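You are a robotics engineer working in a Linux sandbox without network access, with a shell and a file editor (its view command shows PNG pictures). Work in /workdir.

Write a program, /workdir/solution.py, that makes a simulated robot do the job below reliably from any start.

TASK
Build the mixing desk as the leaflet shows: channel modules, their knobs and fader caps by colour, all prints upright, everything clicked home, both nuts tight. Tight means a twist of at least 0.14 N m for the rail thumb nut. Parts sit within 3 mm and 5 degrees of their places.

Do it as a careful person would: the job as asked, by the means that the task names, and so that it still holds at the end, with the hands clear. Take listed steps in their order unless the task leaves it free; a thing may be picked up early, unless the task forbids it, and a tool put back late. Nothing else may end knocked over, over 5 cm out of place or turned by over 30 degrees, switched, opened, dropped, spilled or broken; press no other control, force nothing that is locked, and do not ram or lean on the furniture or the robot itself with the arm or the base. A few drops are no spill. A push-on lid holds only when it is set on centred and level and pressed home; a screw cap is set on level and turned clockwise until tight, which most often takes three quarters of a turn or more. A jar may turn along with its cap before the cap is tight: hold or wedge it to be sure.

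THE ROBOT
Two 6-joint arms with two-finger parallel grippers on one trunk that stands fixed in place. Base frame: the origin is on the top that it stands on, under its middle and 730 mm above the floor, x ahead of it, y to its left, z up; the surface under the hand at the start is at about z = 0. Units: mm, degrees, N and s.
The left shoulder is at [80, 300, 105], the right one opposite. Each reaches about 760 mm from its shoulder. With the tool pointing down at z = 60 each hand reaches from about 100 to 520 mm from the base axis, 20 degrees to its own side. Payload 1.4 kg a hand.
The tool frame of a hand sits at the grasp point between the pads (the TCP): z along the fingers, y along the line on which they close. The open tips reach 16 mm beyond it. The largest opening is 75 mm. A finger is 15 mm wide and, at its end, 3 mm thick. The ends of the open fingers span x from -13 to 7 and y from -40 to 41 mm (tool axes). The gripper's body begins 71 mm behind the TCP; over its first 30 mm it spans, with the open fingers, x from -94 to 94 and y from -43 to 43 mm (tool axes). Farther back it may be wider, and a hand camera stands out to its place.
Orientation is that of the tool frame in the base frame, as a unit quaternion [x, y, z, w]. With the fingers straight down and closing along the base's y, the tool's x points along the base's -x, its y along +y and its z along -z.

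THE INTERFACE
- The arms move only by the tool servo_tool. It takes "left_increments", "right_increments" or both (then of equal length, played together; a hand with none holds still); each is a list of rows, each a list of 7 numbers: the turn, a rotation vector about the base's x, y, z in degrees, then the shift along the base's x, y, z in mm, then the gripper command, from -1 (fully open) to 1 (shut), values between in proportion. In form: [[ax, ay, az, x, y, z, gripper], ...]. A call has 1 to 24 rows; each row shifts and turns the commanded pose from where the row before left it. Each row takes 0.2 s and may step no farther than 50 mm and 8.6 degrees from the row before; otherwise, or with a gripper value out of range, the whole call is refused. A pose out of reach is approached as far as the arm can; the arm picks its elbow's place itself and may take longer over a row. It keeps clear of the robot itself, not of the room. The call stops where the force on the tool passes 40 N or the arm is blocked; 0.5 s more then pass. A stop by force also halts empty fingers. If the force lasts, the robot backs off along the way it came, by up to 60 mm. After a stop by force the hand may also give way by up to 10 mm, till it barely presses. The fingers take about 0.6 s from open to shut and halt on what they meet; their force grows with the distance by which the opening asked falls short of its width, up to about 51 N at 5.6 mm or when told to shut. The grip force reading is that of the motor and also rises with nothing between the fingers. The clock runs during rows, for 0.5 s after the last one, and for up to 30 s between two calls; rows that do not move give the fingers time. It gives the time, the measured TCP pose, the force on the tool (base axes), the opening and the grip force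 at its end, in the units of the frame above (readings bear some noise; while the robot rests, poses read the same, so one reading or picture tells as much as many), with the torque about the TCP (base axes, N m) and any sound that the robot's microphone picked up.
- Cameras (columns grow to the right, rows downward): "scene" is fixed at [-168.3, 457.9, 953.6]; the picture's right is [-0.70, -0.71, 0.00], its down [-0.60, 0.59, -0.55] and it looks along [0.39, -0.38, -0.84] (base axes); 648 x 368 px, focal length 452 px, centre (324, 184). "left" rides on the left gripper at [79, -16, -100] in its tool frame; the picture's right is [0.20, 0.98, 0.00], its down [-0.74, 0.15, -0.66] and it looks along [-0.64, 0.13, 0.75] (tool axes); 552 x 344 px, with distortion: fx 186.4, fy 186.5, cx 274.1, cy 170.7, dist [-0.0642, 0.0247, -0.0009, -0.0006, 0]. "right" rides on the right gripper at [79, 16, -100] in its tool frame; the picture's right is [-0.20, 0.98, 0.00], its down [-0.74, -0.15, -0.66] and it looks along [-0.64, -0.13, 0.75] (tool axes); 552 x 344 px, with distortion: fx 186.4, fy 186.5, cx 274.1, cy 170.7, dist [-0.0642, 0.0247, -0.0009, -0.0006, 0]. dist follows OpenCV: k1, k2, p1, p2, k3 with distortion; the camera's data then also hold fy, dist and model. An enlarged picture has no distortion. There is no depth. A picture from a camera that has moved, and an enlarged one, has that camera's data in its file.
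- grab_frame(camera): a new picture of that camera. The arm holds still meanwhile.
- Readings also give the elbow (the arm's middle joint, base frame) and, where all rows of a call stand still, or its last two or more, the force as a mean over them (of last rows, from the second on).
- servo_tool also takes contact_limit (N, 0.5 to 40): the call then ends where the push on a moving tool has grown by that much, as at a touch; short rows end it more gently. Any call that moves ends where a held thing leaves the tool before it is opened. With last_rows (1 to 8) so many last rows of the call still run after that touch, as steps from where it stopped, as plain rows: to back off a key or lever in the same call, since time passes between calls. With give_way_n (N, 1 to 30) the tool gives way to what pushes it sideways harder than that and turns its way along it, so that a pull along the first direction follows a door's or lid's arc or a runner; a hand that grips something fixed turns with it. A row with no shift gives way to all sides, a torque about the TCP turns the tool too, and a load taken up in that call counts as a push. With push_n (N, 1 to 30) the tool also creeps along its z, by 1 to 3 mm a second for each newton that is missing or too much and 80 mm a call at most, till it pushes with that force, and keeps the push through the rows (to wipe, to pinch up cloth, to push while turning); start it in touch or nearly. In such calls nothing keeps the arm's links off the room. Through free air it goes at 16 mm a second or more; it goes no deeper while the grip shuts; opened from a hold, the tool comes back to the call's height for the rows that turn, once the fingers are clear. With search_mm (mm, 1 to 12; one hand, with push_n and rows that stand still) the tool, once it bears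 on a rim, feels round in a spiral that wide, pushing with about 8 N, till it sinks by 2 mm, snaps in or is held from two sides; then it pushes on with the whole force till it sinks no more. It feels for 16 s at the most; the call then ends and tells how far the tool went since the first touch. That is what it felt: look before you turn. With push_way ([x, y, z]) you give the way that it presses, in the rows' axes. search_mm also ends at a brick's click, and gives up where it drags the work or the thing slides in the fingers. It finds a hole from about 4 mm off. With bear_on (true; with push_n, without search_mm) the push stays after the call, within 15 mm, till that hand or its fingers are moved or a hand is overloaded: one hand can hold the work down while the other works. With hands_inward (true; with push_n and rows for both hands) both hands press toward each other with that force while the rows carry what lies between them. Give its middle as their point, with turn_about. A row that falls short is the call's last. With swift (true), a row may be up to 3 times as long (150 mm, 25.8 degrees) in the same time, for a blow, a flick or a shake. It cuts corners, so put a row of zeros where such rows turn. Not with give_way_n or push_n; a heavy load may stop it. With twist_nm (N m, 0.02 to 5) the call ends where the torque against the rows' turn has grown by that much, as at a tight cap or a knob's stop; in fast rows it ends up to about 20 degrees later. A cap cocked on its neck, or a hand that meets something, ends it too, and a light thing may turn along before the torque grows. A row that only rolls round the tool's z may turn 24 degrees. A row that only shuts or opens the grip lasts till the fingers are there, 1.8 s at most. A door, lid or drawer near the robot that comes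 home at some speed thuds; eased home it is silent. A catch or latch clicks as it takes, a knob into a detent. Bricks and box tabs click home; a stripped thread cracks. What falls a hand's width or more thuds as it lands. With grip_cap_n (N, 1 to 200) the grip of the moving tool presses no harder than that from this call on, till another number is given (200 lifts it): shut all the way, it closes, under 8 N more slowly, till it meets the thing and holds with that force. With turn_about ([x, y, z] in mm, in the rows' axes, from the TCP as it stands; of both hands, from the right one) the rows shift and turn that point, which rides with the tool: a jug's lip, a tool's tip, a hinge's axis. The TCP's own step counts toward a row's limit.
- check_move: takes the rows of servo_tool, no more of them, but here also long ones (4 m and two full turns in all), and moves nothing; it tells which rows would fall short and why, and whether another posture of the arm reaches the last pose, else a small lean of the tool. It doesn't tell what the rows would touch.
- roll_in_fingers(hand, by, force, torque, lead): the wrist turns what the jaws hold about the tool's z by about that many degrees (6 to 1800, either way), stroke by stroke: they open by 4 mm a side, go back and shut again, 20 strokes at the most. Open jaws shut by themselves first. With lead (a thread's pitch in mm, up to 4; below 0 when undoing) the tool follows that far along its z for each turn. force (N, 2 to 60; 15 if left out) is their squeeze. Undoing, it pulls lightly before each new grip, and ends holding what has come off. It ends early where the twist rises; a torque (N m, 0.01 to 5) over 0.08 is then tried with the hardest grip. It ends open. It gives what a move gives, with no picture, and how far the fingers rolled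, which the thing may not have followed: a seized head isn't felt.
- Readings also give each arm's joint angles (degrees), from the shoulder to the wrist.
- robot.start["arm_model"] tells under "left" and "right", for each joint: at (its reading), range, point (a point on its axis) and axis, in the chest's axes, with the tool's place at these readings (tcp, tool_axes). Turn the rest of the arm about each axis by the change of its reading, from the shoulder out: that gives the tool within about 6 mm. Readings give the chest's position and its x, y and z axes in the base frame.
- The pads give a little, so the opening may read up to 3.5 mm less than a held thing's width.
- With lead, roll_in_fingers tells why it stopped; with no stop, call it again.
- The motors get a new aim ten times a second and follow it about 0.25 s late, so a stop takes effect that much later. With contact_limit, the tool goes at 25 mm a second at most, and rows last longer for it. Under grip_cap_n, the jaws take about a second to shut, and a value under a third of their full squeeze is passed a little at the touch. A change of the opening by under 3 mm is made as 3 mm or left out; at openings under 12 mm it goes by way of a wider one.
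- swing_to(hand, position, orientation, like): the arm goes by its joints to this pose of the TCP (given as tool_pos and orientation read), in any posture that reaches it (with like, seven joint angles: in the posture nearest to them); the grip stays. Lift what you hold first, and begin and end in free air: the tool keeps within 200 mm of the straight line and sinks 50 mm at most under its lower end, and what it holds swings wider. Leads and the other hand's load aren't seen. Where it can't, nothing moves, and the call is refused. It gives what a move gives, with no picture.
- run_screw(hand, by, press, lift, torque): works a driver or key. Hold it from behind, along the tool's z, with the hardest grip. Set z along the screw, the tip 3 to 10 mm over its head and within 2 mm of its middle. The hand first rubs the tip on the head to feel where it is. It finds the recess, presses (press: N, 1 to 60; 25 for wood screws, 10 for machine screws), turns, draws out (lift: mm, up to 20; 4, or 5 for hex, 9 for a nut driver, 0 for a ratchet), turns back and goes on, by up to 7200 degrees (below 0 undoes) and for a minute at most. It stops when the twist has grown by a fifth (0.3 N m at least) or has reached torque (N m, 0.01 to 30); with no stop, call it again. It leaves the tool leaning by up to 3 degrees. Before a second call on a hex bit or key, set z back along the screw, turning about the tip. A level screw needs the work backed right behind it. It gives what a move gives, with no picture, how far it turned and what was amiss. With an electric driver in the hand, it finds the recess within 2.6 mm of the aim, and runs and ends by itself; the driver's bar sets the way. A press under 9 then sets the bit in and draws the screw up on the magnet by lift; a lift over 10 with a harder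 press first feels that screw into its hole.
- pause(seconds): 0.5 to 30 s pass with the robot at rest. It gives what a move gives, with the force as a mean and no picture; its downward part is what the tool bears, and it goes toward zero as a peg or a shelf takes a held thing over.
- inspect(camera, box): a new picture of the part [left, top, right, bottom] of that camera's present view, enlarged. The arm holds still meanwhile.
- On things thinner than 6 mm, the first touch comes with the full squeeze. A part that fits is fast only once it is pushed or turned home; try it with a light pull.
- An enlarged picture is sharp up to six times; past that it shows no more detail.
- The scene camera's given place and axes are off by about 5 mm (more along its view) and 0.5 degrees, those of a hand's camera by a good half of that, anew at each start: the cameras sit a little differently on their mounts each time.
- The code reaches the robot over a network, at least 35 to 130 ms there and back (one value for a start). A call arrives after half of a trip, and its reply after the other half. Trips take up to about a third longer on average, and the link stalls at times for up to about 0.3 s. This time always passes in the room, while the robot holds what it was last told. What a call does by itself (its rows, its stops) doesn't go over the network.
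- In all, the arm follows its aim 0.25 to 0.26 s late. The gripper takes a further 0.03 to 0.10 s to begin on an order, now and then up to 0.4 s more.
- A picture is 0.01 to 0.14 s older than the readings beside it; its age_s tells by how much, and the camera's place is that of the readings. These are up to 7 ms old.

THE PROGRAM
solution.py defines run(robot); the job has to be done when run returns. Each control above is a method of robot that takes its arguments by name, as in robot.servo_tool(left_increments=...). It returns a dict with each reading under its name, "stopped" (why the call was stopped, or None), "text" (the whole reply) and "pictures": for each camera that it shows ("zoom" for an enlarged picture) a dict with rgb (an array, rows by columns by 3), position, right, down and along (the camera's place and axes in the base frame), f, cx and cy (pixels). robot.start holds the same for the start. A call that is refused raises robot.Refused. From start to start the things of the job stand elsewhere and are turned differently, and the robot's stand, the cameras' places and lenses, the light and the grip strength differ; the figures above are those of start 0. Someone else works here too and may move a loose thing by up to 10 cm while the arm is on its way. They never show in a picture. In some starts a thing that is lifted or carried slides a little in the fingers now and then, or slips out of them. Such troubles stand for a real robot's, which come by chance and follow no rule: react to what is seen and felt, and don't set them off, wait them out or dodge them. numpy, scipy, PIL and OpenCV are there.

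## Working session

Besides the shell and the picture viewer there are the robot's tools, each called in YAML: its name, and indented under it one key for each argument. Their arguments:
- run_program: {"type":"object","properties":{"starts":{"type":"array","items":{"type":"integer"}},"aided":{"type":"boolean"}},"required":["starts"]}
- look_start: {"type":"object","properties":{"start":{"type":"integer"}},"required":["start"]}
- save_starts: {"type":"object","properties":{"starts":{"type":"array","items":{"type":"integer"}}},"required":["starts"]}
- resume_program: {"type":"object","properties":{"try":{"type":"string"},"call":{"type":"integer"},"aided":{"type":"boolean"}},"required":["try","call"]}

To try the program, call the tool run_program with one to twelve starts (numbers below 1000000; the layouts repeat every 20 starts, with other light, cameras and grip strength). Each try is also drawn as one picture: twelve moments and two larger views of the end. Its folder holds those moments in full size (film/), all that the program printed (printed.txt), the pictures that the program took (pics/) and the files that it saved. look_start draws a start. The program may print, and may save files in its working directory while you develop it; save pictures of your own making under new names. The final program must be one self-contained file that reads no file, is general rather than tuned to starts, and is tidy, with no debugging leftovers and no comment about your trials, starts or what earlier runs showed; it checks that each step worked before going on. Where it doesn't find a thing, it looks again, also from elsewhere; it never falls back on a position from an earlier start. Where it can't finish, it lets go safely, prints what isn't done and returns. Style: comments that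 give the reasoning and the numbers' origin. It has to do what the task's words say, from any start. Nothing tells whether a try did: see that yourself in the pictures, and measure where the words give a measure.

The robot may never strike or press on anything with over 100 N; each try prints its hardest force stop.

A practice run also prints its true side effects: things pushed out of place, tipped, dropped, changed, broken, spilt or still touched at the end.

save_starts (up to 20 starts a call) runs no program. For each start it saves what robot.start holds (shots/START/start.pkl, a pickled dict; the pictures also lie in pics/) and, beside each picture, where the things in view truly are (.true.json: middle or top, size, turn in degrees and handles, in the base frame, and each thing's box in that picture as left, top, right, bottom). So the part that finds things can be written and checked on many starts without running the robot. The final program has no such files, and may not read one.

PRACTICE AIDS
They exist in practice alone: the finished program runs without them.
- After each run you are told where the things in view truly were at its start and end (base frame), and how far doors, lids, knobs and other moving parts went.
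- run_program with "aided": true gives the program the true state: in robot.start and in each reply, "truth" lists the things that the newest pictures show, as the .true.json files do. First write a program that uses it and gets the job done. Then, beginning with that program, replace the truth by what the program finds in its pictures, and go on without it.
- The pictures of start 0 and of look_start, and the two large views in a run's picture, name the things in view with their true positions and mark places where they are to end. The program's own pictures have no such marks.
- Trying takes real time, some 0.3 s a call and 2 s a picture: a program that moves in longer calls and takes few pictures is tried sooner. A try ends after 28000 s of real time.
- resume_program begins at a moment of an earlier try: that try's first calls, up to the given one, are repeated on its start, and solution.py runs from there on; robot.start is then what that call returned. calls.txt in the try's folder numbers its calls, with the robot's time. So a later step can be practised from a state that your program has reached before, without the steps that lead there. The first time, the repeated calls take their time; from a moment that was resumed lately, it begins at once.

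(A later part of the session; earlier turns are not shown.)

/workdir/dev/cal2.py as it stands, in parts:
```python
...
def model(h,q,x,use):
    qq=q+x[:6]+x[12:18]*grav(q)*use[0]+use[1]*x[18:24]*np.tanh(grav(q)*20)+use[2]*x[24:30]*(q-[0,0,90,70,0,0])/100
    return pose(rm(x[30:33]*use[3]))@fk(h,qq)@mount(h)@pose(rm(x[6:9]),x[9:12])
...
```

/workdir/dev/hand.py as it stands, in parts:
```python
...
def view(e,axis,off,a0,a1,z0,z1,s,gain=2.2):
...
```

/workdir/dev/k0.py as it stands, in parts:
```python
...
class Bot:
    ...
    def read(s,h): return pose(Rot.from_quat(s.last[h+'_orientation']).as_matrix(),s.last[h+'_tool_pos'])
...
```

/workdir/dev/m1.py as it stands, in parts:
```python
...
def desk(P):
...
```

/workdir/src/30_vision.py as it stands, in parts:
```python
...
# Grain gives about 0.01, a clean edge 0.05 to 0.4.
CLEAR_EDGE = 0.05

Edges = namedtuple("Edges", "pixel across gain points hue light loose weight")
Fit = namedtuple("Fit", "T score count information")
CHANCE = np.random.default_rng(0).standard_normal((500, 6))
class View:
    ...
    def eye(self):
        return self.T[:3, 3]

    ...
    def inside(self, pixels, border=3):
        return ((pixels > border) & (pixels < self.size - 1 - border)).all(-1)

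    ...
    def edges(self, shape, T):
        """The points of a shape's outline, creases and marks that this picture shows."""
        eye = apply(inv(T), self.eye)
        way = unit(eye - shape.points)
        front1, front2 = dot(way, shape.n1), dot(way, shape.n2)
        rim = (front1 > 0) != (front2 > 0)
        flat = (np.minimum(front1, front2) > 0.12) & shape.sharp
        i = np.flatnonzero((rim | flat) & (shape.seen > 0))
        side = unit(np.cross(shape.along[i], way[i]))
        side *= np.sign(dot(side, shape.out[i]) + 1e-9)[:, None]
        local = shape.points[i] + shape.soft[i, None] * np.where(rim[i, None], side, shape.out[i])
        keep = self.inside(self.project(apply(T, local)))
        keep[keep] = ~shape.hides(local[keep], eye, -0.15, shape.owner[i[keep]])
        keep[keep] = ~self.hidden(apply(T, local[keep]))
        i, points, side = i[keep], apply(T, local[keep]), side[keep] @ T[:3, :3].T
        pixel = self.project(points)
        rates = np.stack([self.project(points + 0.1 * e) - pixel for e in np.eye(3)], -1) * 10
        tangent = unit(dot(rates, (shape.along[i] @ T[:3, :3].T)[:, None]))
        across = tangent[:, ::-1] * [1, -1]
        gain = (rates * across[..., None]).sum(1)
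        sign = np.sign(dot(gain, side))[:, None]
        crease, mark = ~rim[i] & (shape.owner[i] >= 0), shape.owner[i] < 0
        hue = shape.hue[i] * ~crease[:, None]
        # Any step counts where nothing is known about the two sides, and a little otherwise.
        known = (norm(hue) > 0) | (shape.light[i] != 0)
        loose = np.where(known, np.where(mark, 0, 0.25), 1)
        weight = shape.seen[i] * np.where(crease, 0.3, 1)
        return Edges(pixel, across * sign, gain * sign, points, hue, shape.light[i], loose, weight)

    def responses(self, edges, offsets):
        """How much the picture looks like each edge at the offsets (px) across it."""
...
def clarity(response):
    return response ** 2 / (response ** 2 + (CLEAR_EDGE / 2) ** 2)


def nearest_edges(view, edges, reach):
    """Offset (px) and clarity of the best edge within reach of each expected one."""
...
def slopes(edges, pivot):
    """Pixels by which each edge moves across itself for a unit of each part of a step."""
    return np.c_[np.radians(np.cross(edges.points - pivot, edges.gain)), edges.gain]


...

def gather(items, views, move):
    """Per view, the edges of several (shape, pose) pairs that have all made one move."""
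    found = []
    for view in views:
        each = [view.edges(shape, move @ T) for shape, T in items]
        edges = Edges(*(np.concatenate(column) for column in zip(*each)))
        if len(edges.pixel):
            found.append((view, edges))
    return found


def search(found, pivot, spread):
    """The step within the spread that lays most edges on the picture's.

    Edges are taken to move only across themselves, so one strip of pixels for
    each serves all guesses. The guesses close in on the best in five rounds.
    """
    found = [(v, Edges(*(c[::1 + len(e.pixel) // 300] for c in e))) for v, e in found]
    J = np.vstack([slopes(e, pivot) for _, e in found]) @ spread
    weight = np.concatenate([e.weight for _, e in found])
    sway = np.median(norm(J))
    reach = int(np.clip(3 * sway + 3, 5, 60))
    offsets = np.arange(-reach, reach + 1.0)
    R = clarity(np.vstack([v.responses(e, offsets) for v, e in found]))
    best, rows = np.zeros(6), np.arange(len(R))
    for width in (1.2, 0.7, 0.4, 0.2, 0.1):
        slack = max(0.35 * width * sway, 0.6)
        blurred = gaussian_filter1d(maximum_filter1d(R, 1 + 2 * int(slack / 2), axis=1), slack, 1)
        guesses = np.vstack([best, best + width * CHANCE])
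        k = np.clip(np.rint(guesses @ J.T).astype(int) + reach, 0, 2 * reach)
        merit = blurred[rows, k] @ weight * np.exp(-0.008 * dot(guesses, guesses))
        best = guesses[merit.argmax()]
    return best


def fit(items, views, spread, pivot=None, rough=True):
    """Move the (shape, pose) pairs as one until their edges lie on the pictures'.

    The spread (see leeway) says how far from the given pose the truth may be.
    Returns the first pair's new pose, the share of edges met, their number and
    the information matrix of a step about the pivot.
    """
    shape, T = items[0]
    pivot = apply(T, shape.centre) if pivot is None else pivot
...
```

View /workdir/view/a.png

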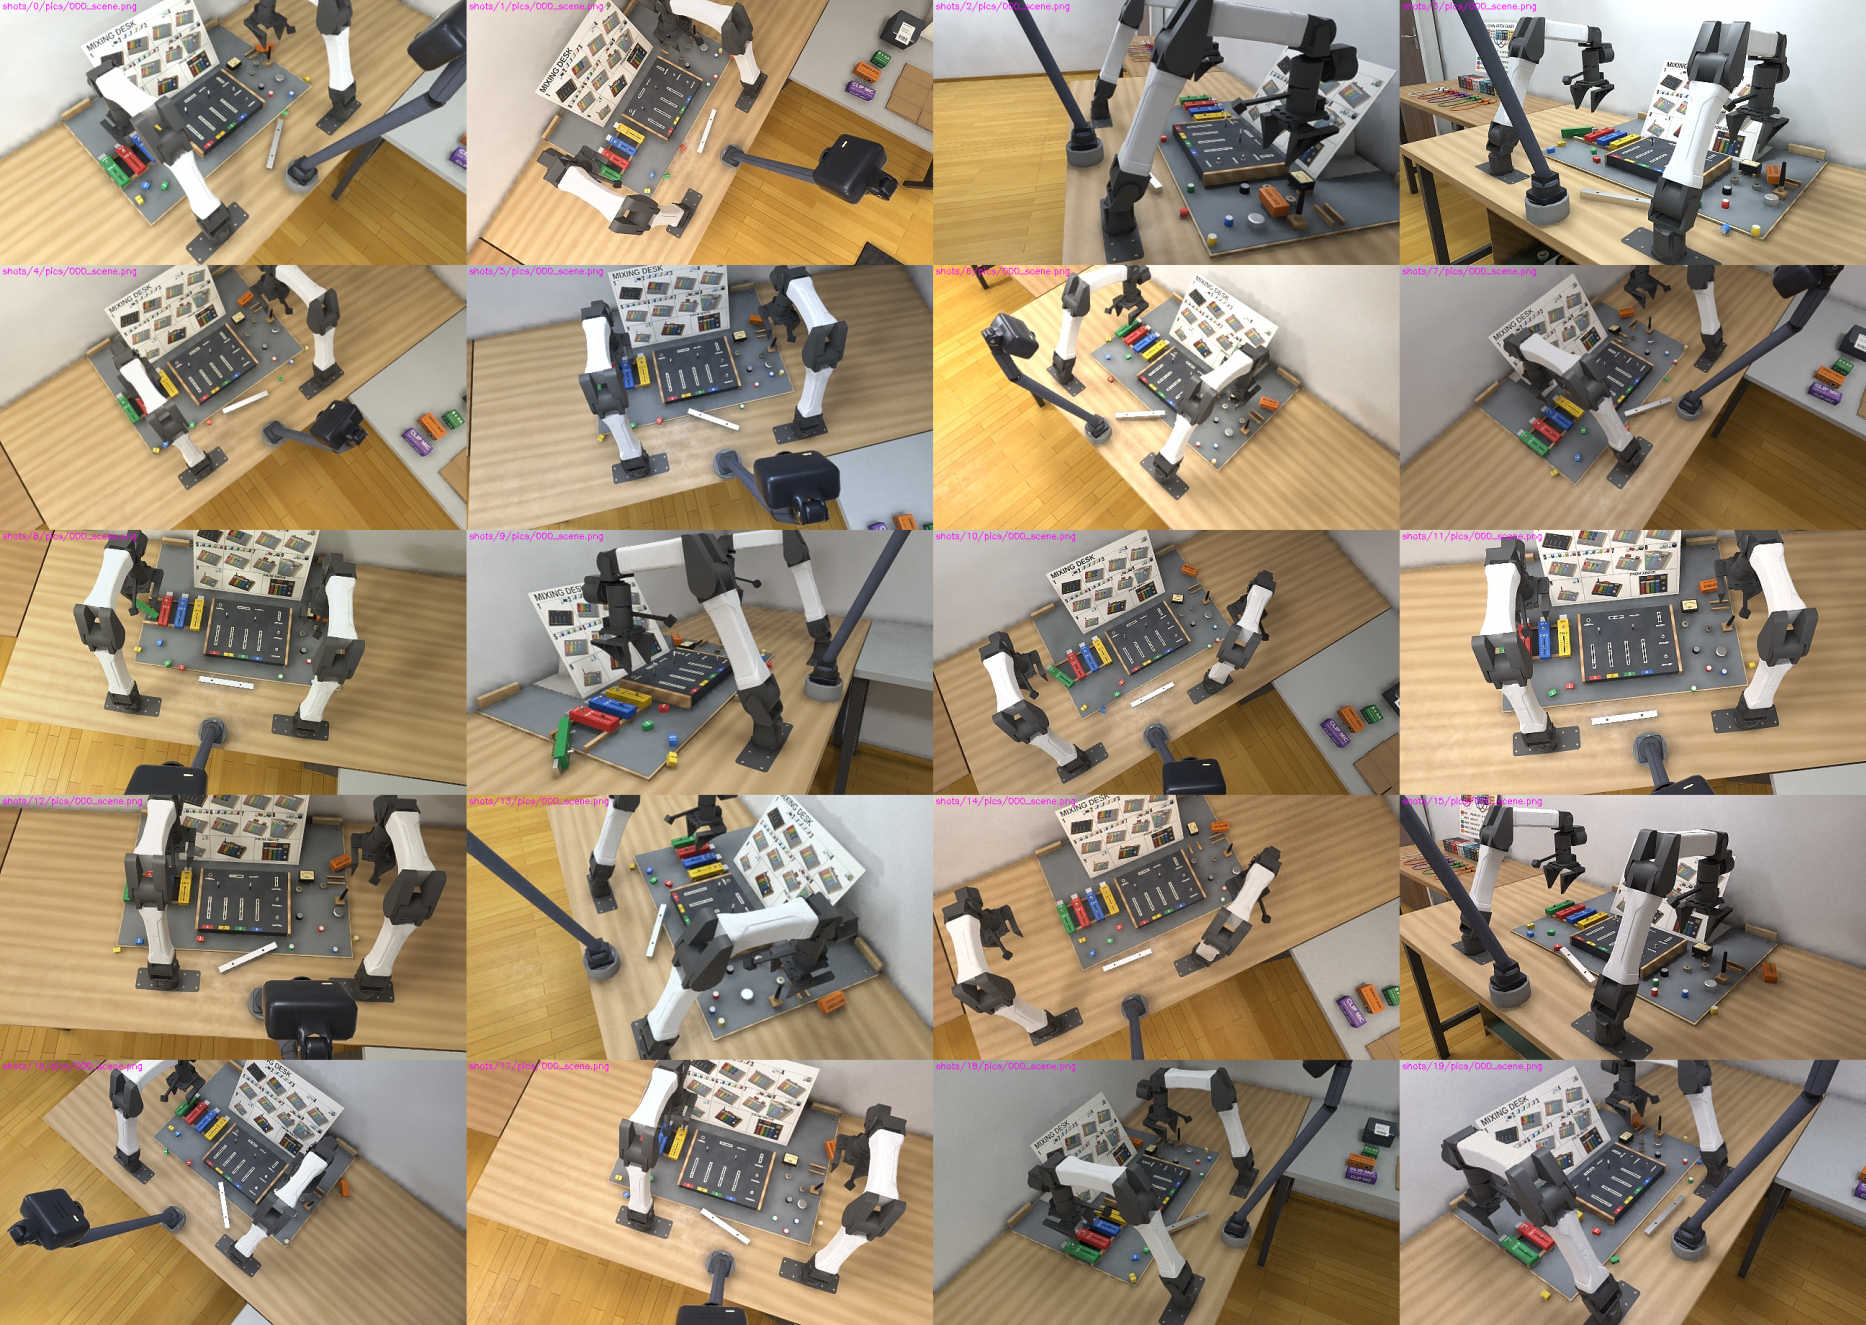

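```bash
cd /workdir && mkdir -p old && cp -r src old/src0 && cp dev/core.py old/core0.py && cat > src/10_geometry.py <<'E'
import itertools
from collections import namedtuple

import cv2
import numpy as np
from numpy.linalg import inv
from scipy.ndimage import gaussian_filter1d, maximum_filter1d
from scipy.spatial.transform import Rotation


class Setback(Exception):
    """A step did not work; the part has to be looked at and tried anew."""


# --------------------------------------------------------------------------
# Poses: 4 x 4 matrices or arrays of them, in mm and degrees
# --------------------------------------------------------------------------

X, Y, Z = np.eye(3)
HERE = np.eye(4)


def at(*place):
    T = np.eye(4)
    T[:3, 3] = np.hstack(place)
    return T


def turn(axis, angle):
    """A turn about a unit axis; an array of angles gives an array of poses."""
    angle = np.radians(np.asarray(angle, float))[..., None, None]
    x, y, z = axis
    K = np.array([[0, -z, y, 0], [z, 0, -x, 0], [-y, x, 0, 0], [0, 0, 0, 0]])
    return HERE + np.sin(angle) * K + (1 - np.cos(angle)) * (K @ K)


def place(T):
    return T[..., :3, 3]


def rotvec(T):
    return Rotation.from_matrix(T[..., :3, :3]).as_rotvec(degrees=True)


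def apply(T, points):
    turned = np.asarray(points, float) @ T[..., :3, :3].swapaxes(-1, -2)
    return turned + (place(T)[..., None, :] if np.ndim(points) > 1 else place(T))


def nudge(step, pivot=np.zeros(3)):
    """The move that turns by the vector step[:3] about the pivot and shifts by step[3:]."""
    return at(pivot + step[3:]) @ turn(unit(step[:3]), norm(step[:3])) @ at(-pivot)


def step_of(move, pivot):
    """The step for which nudge(step, pivot) is that move."""
    return np.r_[rotvec(move), apply(move, pivot) - pivot]


def norm(v):
    return np.linalg.norm(v, axis=-1)


def unit(v):
    return v / (norm(v)[..., None] + 1e-12)


def dot(a, b):
    return (a * b).sum(-1)


def angle_between(a, b):
    return np.degrees(np.arccos(np.clip(dot(unit(a), unit(b)), -1, 1)))


def swing(a, b):
    """The smallest turn that takes direction a to direction b, as a vector."""
    return unit(np.cross(a, b)) * angle_between(a, b)


# --------------------------------------------------------------------------
# Shapes: a few convex solids and the marks printed on them
# --------------------------------------------------------------------------

NO_HUE = np.zeros(3)


class Solid:
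    """A convex body between two anticlockwise rings of points.

    hue: the paint's colour direction, if it has one. soft: the radius by which
    its edges are rounded beyond the rings. seen: how far its edges can be
    trusted to show in a picture (0: it only hides things and is in the way).
    """

    def __init__(self, lower, upper, hue=NO_HUE, soft=0.0, seen=1.0):
        self.lower, self.upper = np.array(lower, float), np.array(upper, float)
        self.hue, self.soft, self.seen = hue, soft, seen
        self.corners = np.vstack([self.lower, self.upper])
        sides = unit(np.cross(np.roll(self.lower, -1, 0) - self.lower, self.upper - self.lower))
        axis = unit(np.cross(self.lower[1] - self.lower[0], self.lower[2] - self.lower[1]))
        self.normals = np.vstack([sides, -axis, axis])
        anchors = np.vstack([self.lower, self.lower[0], self.upper[0]])
        self.offsets = dot(self.normals, anchors) + soft
        self.centre = self.corners.mean(0)
        self.radius = norm(self.corners - self.centre).max() + soft

    def edges(self):
        """Each edge's ends, the normals beside it and whether it is a sharp one."""
        n, N = len(self.lower), self.normals
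        for i in range(n):
            j = (i + 1) % n
            yield self.lower[i], self.lower[j], N[i], N[n], True
            yield self.upper[i], self.upper[j], N[i], N[n + 1], True
            yield self.lower[i], self.upper[i], N[i - 1], N[i], n <= 8

    def skin(self, pitch):
        """Points all over its surface, about a pitch apart."""
        def between(a, b):
            return np.linspace(a, b, 1 + int(np.ceil(norm(b - a).max() / pitch)))

        outward = [unit(self.normals[:-2] + np.roll(self.normals[:-2], 1, 0)) + n
                   for n in self.normals[-2:]]
        lower, upper = (ring + self.soft * out
                        for ring, out in zip((self.lower, self.upper), outward))
        rings = np.vstack([between(lower, upper), between(lower, lower.mean(0)),
                           between(upper, upper.mean(0))])
        points = np.vstack([*rings, between(rings, np.roll(rings, -1, 1)).reshape(-1, 3)])
        return points[np.unique(np.floor(points / pitch), axis=0, return_index=True)[1]]

    def gaps(self, points):
        """Distances of points from the solid, never too large; negative inside."""
        return (points @ self.normals.T - self.offsets).max(-1)

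    def hides(self, points, eye, margin):
        """Which points the solid, grown by the margin, hides from the eye."""
        start = points @ self.normals.T - self.offsets - margin
        slope = (eye - points) @ self.normals.T
        with np.errstate(divide="ignore", invalid="ignore"):
            t = -start / slope
        enter = np.where(slope < 0, t, 0).max(1)
        leave = np.where(slope >= 0, t, 1).min(1)
        return enter < leave


def rectangle(x, y, z):
    return [(x[0], y[0], z), (x[1], y[0], z), (x[1], y[1], z), (x[0], y[1], z)]


def circle(radius, z, middle=(0, 0), sides=24):
    a = (np.arange(sides) + 0.5) * 2 * np.pi / sides
    return np.c_[middle[0] + radius * np.cos(a), middle[1] + radius * np.sin(a), np.full(sides, z)]


def span(middle, length):
    return middle - length / 2, middle + length / 2


def box(x, y, z, soft=0.0, **looks):
    x, y, z = ((low + soft, high - soft) for low, high in (x, y, z))
    return Solid(rectangle(x, y, z[0]), rectangle(x, y, z[1]), soft=soft, **looks)


def drum(radii, z, middle=(0, 0), sides=24, **looks):
    return Solid(*(circle(r, height, middle, sides) for r, height in zip(radii, z)), **looks)


# A flat mark: its anticlockwise outline, the hue inside it less the hue
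# outside, and whether it is lighter (1) or darker (-1) than its ground.
Mark = namedtuple("Mark", "outline hue light", defaults=(NO_HUE, 0))


class Shape:
    """Solids and marks, with points spread along all their edges."""

    def __init__(self, solids, marks=(), pitch=2.0):
        self.solids = solids
        rows = []

        def spread_along(a, b, *features):
            count = max(1, round(norm(b - a) / pitch))
            for t in (np.arange(count) + 0.5) / count:
                rows.append((a + t * (b - a), unit(b - a), norm(b - a) / count, *features))

        for index, s in enumerate(solids):
            for a, b, n1, n2, sharp in s.edges():
                spread_along(a, b, n1, n2, unit(n1 + n2), sharp and s.soft < 1, s.hue, 0,
                             s.soft, s.seen, index)
        for mark in marks:
            ring = np.array(mark.outline, float)
            face = unit(np.cross(ring[1] - ring[0], ring[2] - ring[1]))
            for a, b in zip(ring, np.roll(ring, -1, 0)):
                spread_along(a, b, face, face, unit(np.cross(b - a, face)), True, mark.hue,
                             mark.light, 0, 1, -1)
        (self.points, self.along, self.length, self.n1, self.n2, self.out, self.sharp, self.hue,
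         self.light, self.soft, self.seen, self.owner) = (np.array(c) for c in zip(*rows))
        self.corners = np.vstack([s.corners for s in solids])
        self.centre = solids[0].centre
        self.radius = max(norm(s.corners - self.centre).max() + s.soft for s in solids)

    def hides(self, points, eye, margin, owner=None):
        """Which points it hides from the eye; a solid does not hide its own edges."""
        hidden = np.zeros(len(points), bool)
        way = unit(points - eye)
        for index, s in enumerate(self.solids):
            to_solid = s.centre - eye
            near = dot(to_solid, to_solid) - (way @ to_solid) ** 2 < (s.radius + abs(margin)) ** 2
            near &= ~hidden if owner is None else ~hidden & (owner != index)
            if near.any():
                hidden[near] = s.hides(points[near], eye, margin)
        return hidden

    def gaps(self, points):
        return np.min([s.gaps(points) for s in self.solids], 0)
E
cat > src/20_shapes.py <<'E'


# --------------------------------------------------------------------------
# The kit. Sizes were measured in enlarged pictures. All places are given from
# the middle of the desk's top: x to the rear, y to the left, z up. A part's
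# frame lies in the middle of the face that it sits on and has these axes once
# the part is fitted with its print upright.
# --------------------------------------------------------------------------

def hue_of(*rgb):
    return unit(np.array(rgb) - np.mean(rgb))


PAINTS = {"red": hue_of(200, 45, 45), "yellow": hue_of(235, 200, 40),
          "green": hue_of(50, 160, 80), "blue": hue_of(45, 95, 200)}
WOOD, ORANGE, CREAM = hue_of(215, 170, 115), hue_of(230, 120, 30), hue_of(245, 225, 150)

BOARD, TABLE = -38.0, -48.0
SLOTS = {colour: (-36.0, 113.0 - 52 * i) for i, colour in enumerate(PAINTS)}
STUDS, STUD_HEIGHT = ((36.8, 87.1), (36.8, -16.9)), 40.3
BATTERY_SLOT, METER_SLOT, AERIAL_SOCKET = (84.6, 31.0), (70.7, -103.9), (85.0, 118.6)
MASTER_SHAFT, PHONES_SHAFT = (-61.5, -106.9), (3.4, -106.9)
MODULE_HEIGHT, TAB_HEIGHT, GAIN_X, FADER_X = 19.7, 7.6, 34.2, -27.7
CARD_DEPTH, SHAFT_HEIGHT, TANG_HEIGHT, RAIL_HEIGHT = 11.0, 12.0, 10.2, 20.0


def patch(middle, size, z, hue=NO_HUE, light=0):
    return Mark(rectangle(span(middle[0], size[0]), span(middle[1], size[1]), z), hue, light)


def bore(radius, z, middle=(0, 0)):
    """The mouth of a hole: on the underside at z = 0, else on top."""
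    return Mark(circle(radius, z, middle)[::1 if z else -1], light=-1)


def card(x, y):
    """The circuit card under a part, which plugs into a slot of the desk."""
    return box(span(0, x), span(0, y), (-CARD_DEPTH, 0), seen=0.3)


def shaft(middle, z):
    """A potentiometer's shaft with the flat hexagonal nut at its foot."""
    return [drum((5.8, 5.8), (z, z + 1), middle, 6, seen=0),
            drum((3, 3), (z + 1, z + SHAFT_HEIGHT), middle, 12)]


def desk_shape():
    solids = [box((-110.6, 108.5), (-142, 142), (BOARD, 0), seen=0.3)]
    for y in ((142.7, 152), (-150.9, -140.2)):
        solids.append(box((-112.5, 108.5), y, (BOARD, 1.3), 1.5, hue=WOOD, seen=0.3))
    solids += [drum((2.8, 2.8), (0, STUD_HEIGHT), middle, 12) for middle in STUDS]
    solids += shaft(MASTER_SHAFT, 0) + shaft(PHONES_SHAFT, 0)
    marks = [patch((-103.4, SLOTS[c][1]), (12.4, 35.4), 0, PAINTS[c]) for c in PAINTS]
    frames = [(middle, (77.7, 10.2)) for middle in SLOTS.values()]
    for middle, size in frames + [(BATTERY_SLOT, (10.2, 48)), (METER_SLOT, (36.2, 10.2))]:
        marks += [patch(middle, size, 0, light=1),
                  patch(middle, np.subtract(size, 6.4), 0, light=-1)]
    marks += [Mark(circle(6.9, 0.5, AERIAL_SOCKET), light=1), bore(3.4, 0.5, AERIAL_SOCKET)]
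    return Shape(solids, marks, 3)


def board_shape():
    """The board that the desk is fixed to, with its racks and the leaning leaflet."""
    solids = [box((-166.7, 344), (-348.6, 399), (TABLE, BOARD)),
              Solid(rectangle((165.5, 344), (-184, 237), BOARD),
                    rectangle((307, 344), (-184, 237), 229)),
              box((10.5, 38.5), (-333.4, -305.4), (BOARD, BOARD + 18))]
    bars = [(-9, 10, (176, 402)), (90.7, 10, (176, 402)),
            (91.3, 7, (-340, -281)), (114.8, 7, (-340, -281))]
    solids += [box(span(x, width), y, (BOARD, BOARD + 13)) for x, width, y in bars]
    solids += [box((82, 128), span(y, 7), (BOARD, BOARD + 13)) for y in (-225, -189)]
    return Shape(solids, pitch=6)


def print_on(colour):
    """Hue and lightness of the print: black on yellow, white on the rest."""
    return (NO_HUE, -1) if colour == "yellow" else (-PAINTS[colour], 1)


def module_shape(colour):
    top = MODULE_HEIGHT
    solids = [box((-60, 60), (-17.3, 17.3), (0, top), 0.99, hue=PAINTS[colour]),
              box((60, 82), (-12, 12), (0, TAB_HEIGHT)), card(70, 1.6),
              box(span(FADER_X, 7.8), (-1.05, 1.05), (top, top + TANG_HEIGHT))]
    marks = [patch((-23.8, 0), (55.5, 2.9), top, light=-1)]
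    marks += [patch((-50.6 + 6.63 * k, y), (0.8, 5.6), top, *print_on(colour))
              for k in range(9) for y in (-8.9, 8.9)]
    return Shape(solids + shaft((GAIN_X, 0), top), marks, 3)


def rail_shape():
    holes = [bore(3.5, z, (0, y)) for z in (0, RAIL_HEIGHT) for y in (-52, 52)]
    return Shape([box((-9, 9), (-98, 98), (0, RAIL_HEIGHT))], holes, 3)


def nut_shape():
    solids = [drum((11, 11), (0, 10.7)), drum((11, 3.2), (10.7, 14), seen=0)]
    return Shape(solids, [bore(3.1, 14), bore(3.1, 0)])


def knob_shape(radii, height, disc, hue=NO_HUE, light=0):
    """A fluted cone with a metal disc on top and the bore beneath."""
    marks = [Mark(circle(disc, height), -hue, light), bore(3.1, 0)]
    return Shape([drum(radii, (0, height - 0.7), hue=hue)], marks)


def cap_shape(colour):
    body = box((-11.8, 11.8), (-7.8, 7.8), (0, 16), 1.5, hue=PAINTS[colour])
    return Shape([body], [patch((0, 0), (2.3, 14.1), 16, *print_on(colour))], 1.5)


def battery_shape():
    return Shape([box((-17, 17), (-35, 35), (0, 26), 0.99, hue=ORANGE), card(1.6, 41)])


def meter_shape():
    face = patch((0, 0), (30, 44), 22, CREAM, 1)
    return Shape([box((-19, 19), (-26, 26), (0, 22), 0.99), card(29, 1.6)], [face])


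def aerial_shape():
    return Shape([drum((5, 4.5), (15, 78)), drum((6.5, 6.5), (0, 15)),
                  drum((3, 3), (-13, 0), sides=12)])


def hand_shape(opening):
    """Fingers, body, drive and camera in the tool frame."""
    # z, back edge, inner and outer face of a finger, from its tip to its root.
    levels = ((16, -4.9, 0, 2.5), (-9.6, -26.4, 0.6, 7.5), (-38, -51, 2.2, 19.6),
              (-49.3, -74, 2.9, 24.4), (-62, -96, 2, 27))
    rings = [[rectangle((back, 7), sorted(side * (opening / 2 + t) for t in faces), z)
              for side in (-1, 1)] for z, back, *faces in levels]
    solids = [Solid(root, tip) for tips, roots in zip(rings, rings[1:])
              for tip, root in zip(tips, roots)]
    solids += [box((-97, 9), (-44, 44), (-88, -62)), drum((31, 31), (-166, -88), (-44, 0), 8)]
    return Shape(solids, pitch=50)
E
python3 - <<'E'
import re
s=open('/workdir/src/30_vision.py').read()
s=s.replace("Edges = namedtuple(\"Edges\", \"pixel across gain points hue light loose weight\")\nFit = namedtuple(\"Fit\", \"T score count information\")",
"Edges = namedtuple(\"Edges\", \"pixel across gain points hue light loose weight length\")\nFit = namedtuple(\"Fit\", \"T score length information\")")
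s=s.replace("        return self.T[:3, 3]","        return place(self.T)")
s=s.replace("""        return Edges(pixel, across * sign, gain * sign, points, hue, shape.light[i], loose, weight)""","""        return Edges(pixel, across * sign, gain * sign, points, hue, shape.light[i], loose, weight,
                     shape.length[i])""")
i=s.index("def fit(items")
s=s[:i]+'''def fit(items, view, spread, pivot=None, rough=True):
    """Move the (shape, pose) pairs as one until their edges lie on the picture's.

    The spread (see leeway) says how far from the given pose the truth may be.
    Returns the first pair's new pose, the share of edges met, their length and
    the information matrix of a step about the pivot.
    """
    shape, T = items[0]
    pivot = apply(T, shape.centre) if pivot is None else pivot
    z, result = np.zeros(6), None
    for reach in (None, None, 3, 2, 1.5) if rough else (3, 2, 1.5):
        step = spread @ z
        each = [view.edges(s, nudge(step, pivot) @ P) for s, P in items]
        edges = Edges(*(np.concatenate(column) for column in zip(*each)))
        if len(edges.pixel) < 12:
            return Fit(T, 0.0, 0.0, np.zeros((6, 6)))
        if reach is None:
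            narrow = 0.4 if z.any() else 1.0
            z = z + narrow * search(view, edges, pivot + step[3:], narrow * spread)
            continue
        # The models are true to about 0.15 mm, which is more than a pixel when zoomed in.
        scale = np.maximum(1, 0.2 * norm(edges.gain))
        offset, clear = nearest_edges(view, edges, reach * round(np.median(scale)))
        # A seventh unknown lets the whole be a little larger or smaller than its model.
        G = slopes(edges, pivot + step[3:])
        swell = SIZE_DOUBT * dot(edges.gain, edges.points - pivot - step[3:]) / shape.radius
        J, left = np.c_[G @ spread, swell], offset
        # Neighbouring points share their errors: a picture counts as some 60 at most.
        trust = edges.weight * clear * 60 / (60 + len(G)) / (0.5 * scale) ** 2
        for width in (reach, reach / 2, reach / 3):
            w = trust / (1 + (left / (width * scale)) ** 2)
            change = np.linalg.solve((J.T * w) @ J + np.eye(7), J.T @ (w * offset) - np.r_[z, 0])
            left = offset - J @ change
        z = z + change[:6]
        length = edges.weight * edges.length
        met = length @ (clear * np.exp(-0.5 * (left / scale) ** 2))
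        result = Fit(nudge(spread @ z, pivot) @ T, met / length.sum(), length.sum(), (G.T * w) @ G)
    return result
'''
i=s.index("def gather(");j=s.index("def search(")
s=s[:i]+s[j:]
s=s.replace("def search(found, pivot, spread):","def search(view, edges, pivot, spread):")
s=s.replace('''    found = [(v, Edges(*(c[::1 + len(e.pixel) // 300] for c in e))) for v, e in found]
    J = np.vstack([slopes(e, pivot) for _, e in found]) @ spread
    weight = np.concatenate([e.weight for _, e in found])
''','''    edges = Edges(*(column[::1 + len(edges.pixel) // 300] for column in edges))
    J = slopes(edges, pivot) @ spread
''')
s=s.replace('''    offsets = np.arange(-reach, reach + 1.0)
    R = clarity(np.vstack([v.responses(e, offsets) for v, e in found]))
''','''    R = clarity(view.responses(edges, np.arange(-reach, reach + 1.0)))
''')
s=s.replace("blurred[rows, k] @ weight *","blurred[rows, k] @ edges.weight *")
s=s.replace("CLEAR_EDGE = 0.05\n","CLEAR_EDGE = 0.05\n# Blur and lighting make a part look larger or smaller by this much (mm) all round.\nSIZE_DOUBT = 0.1\n")
open('/workdir/src/30_vision.py','w').write(s)
E
```

```text
(no output)
```

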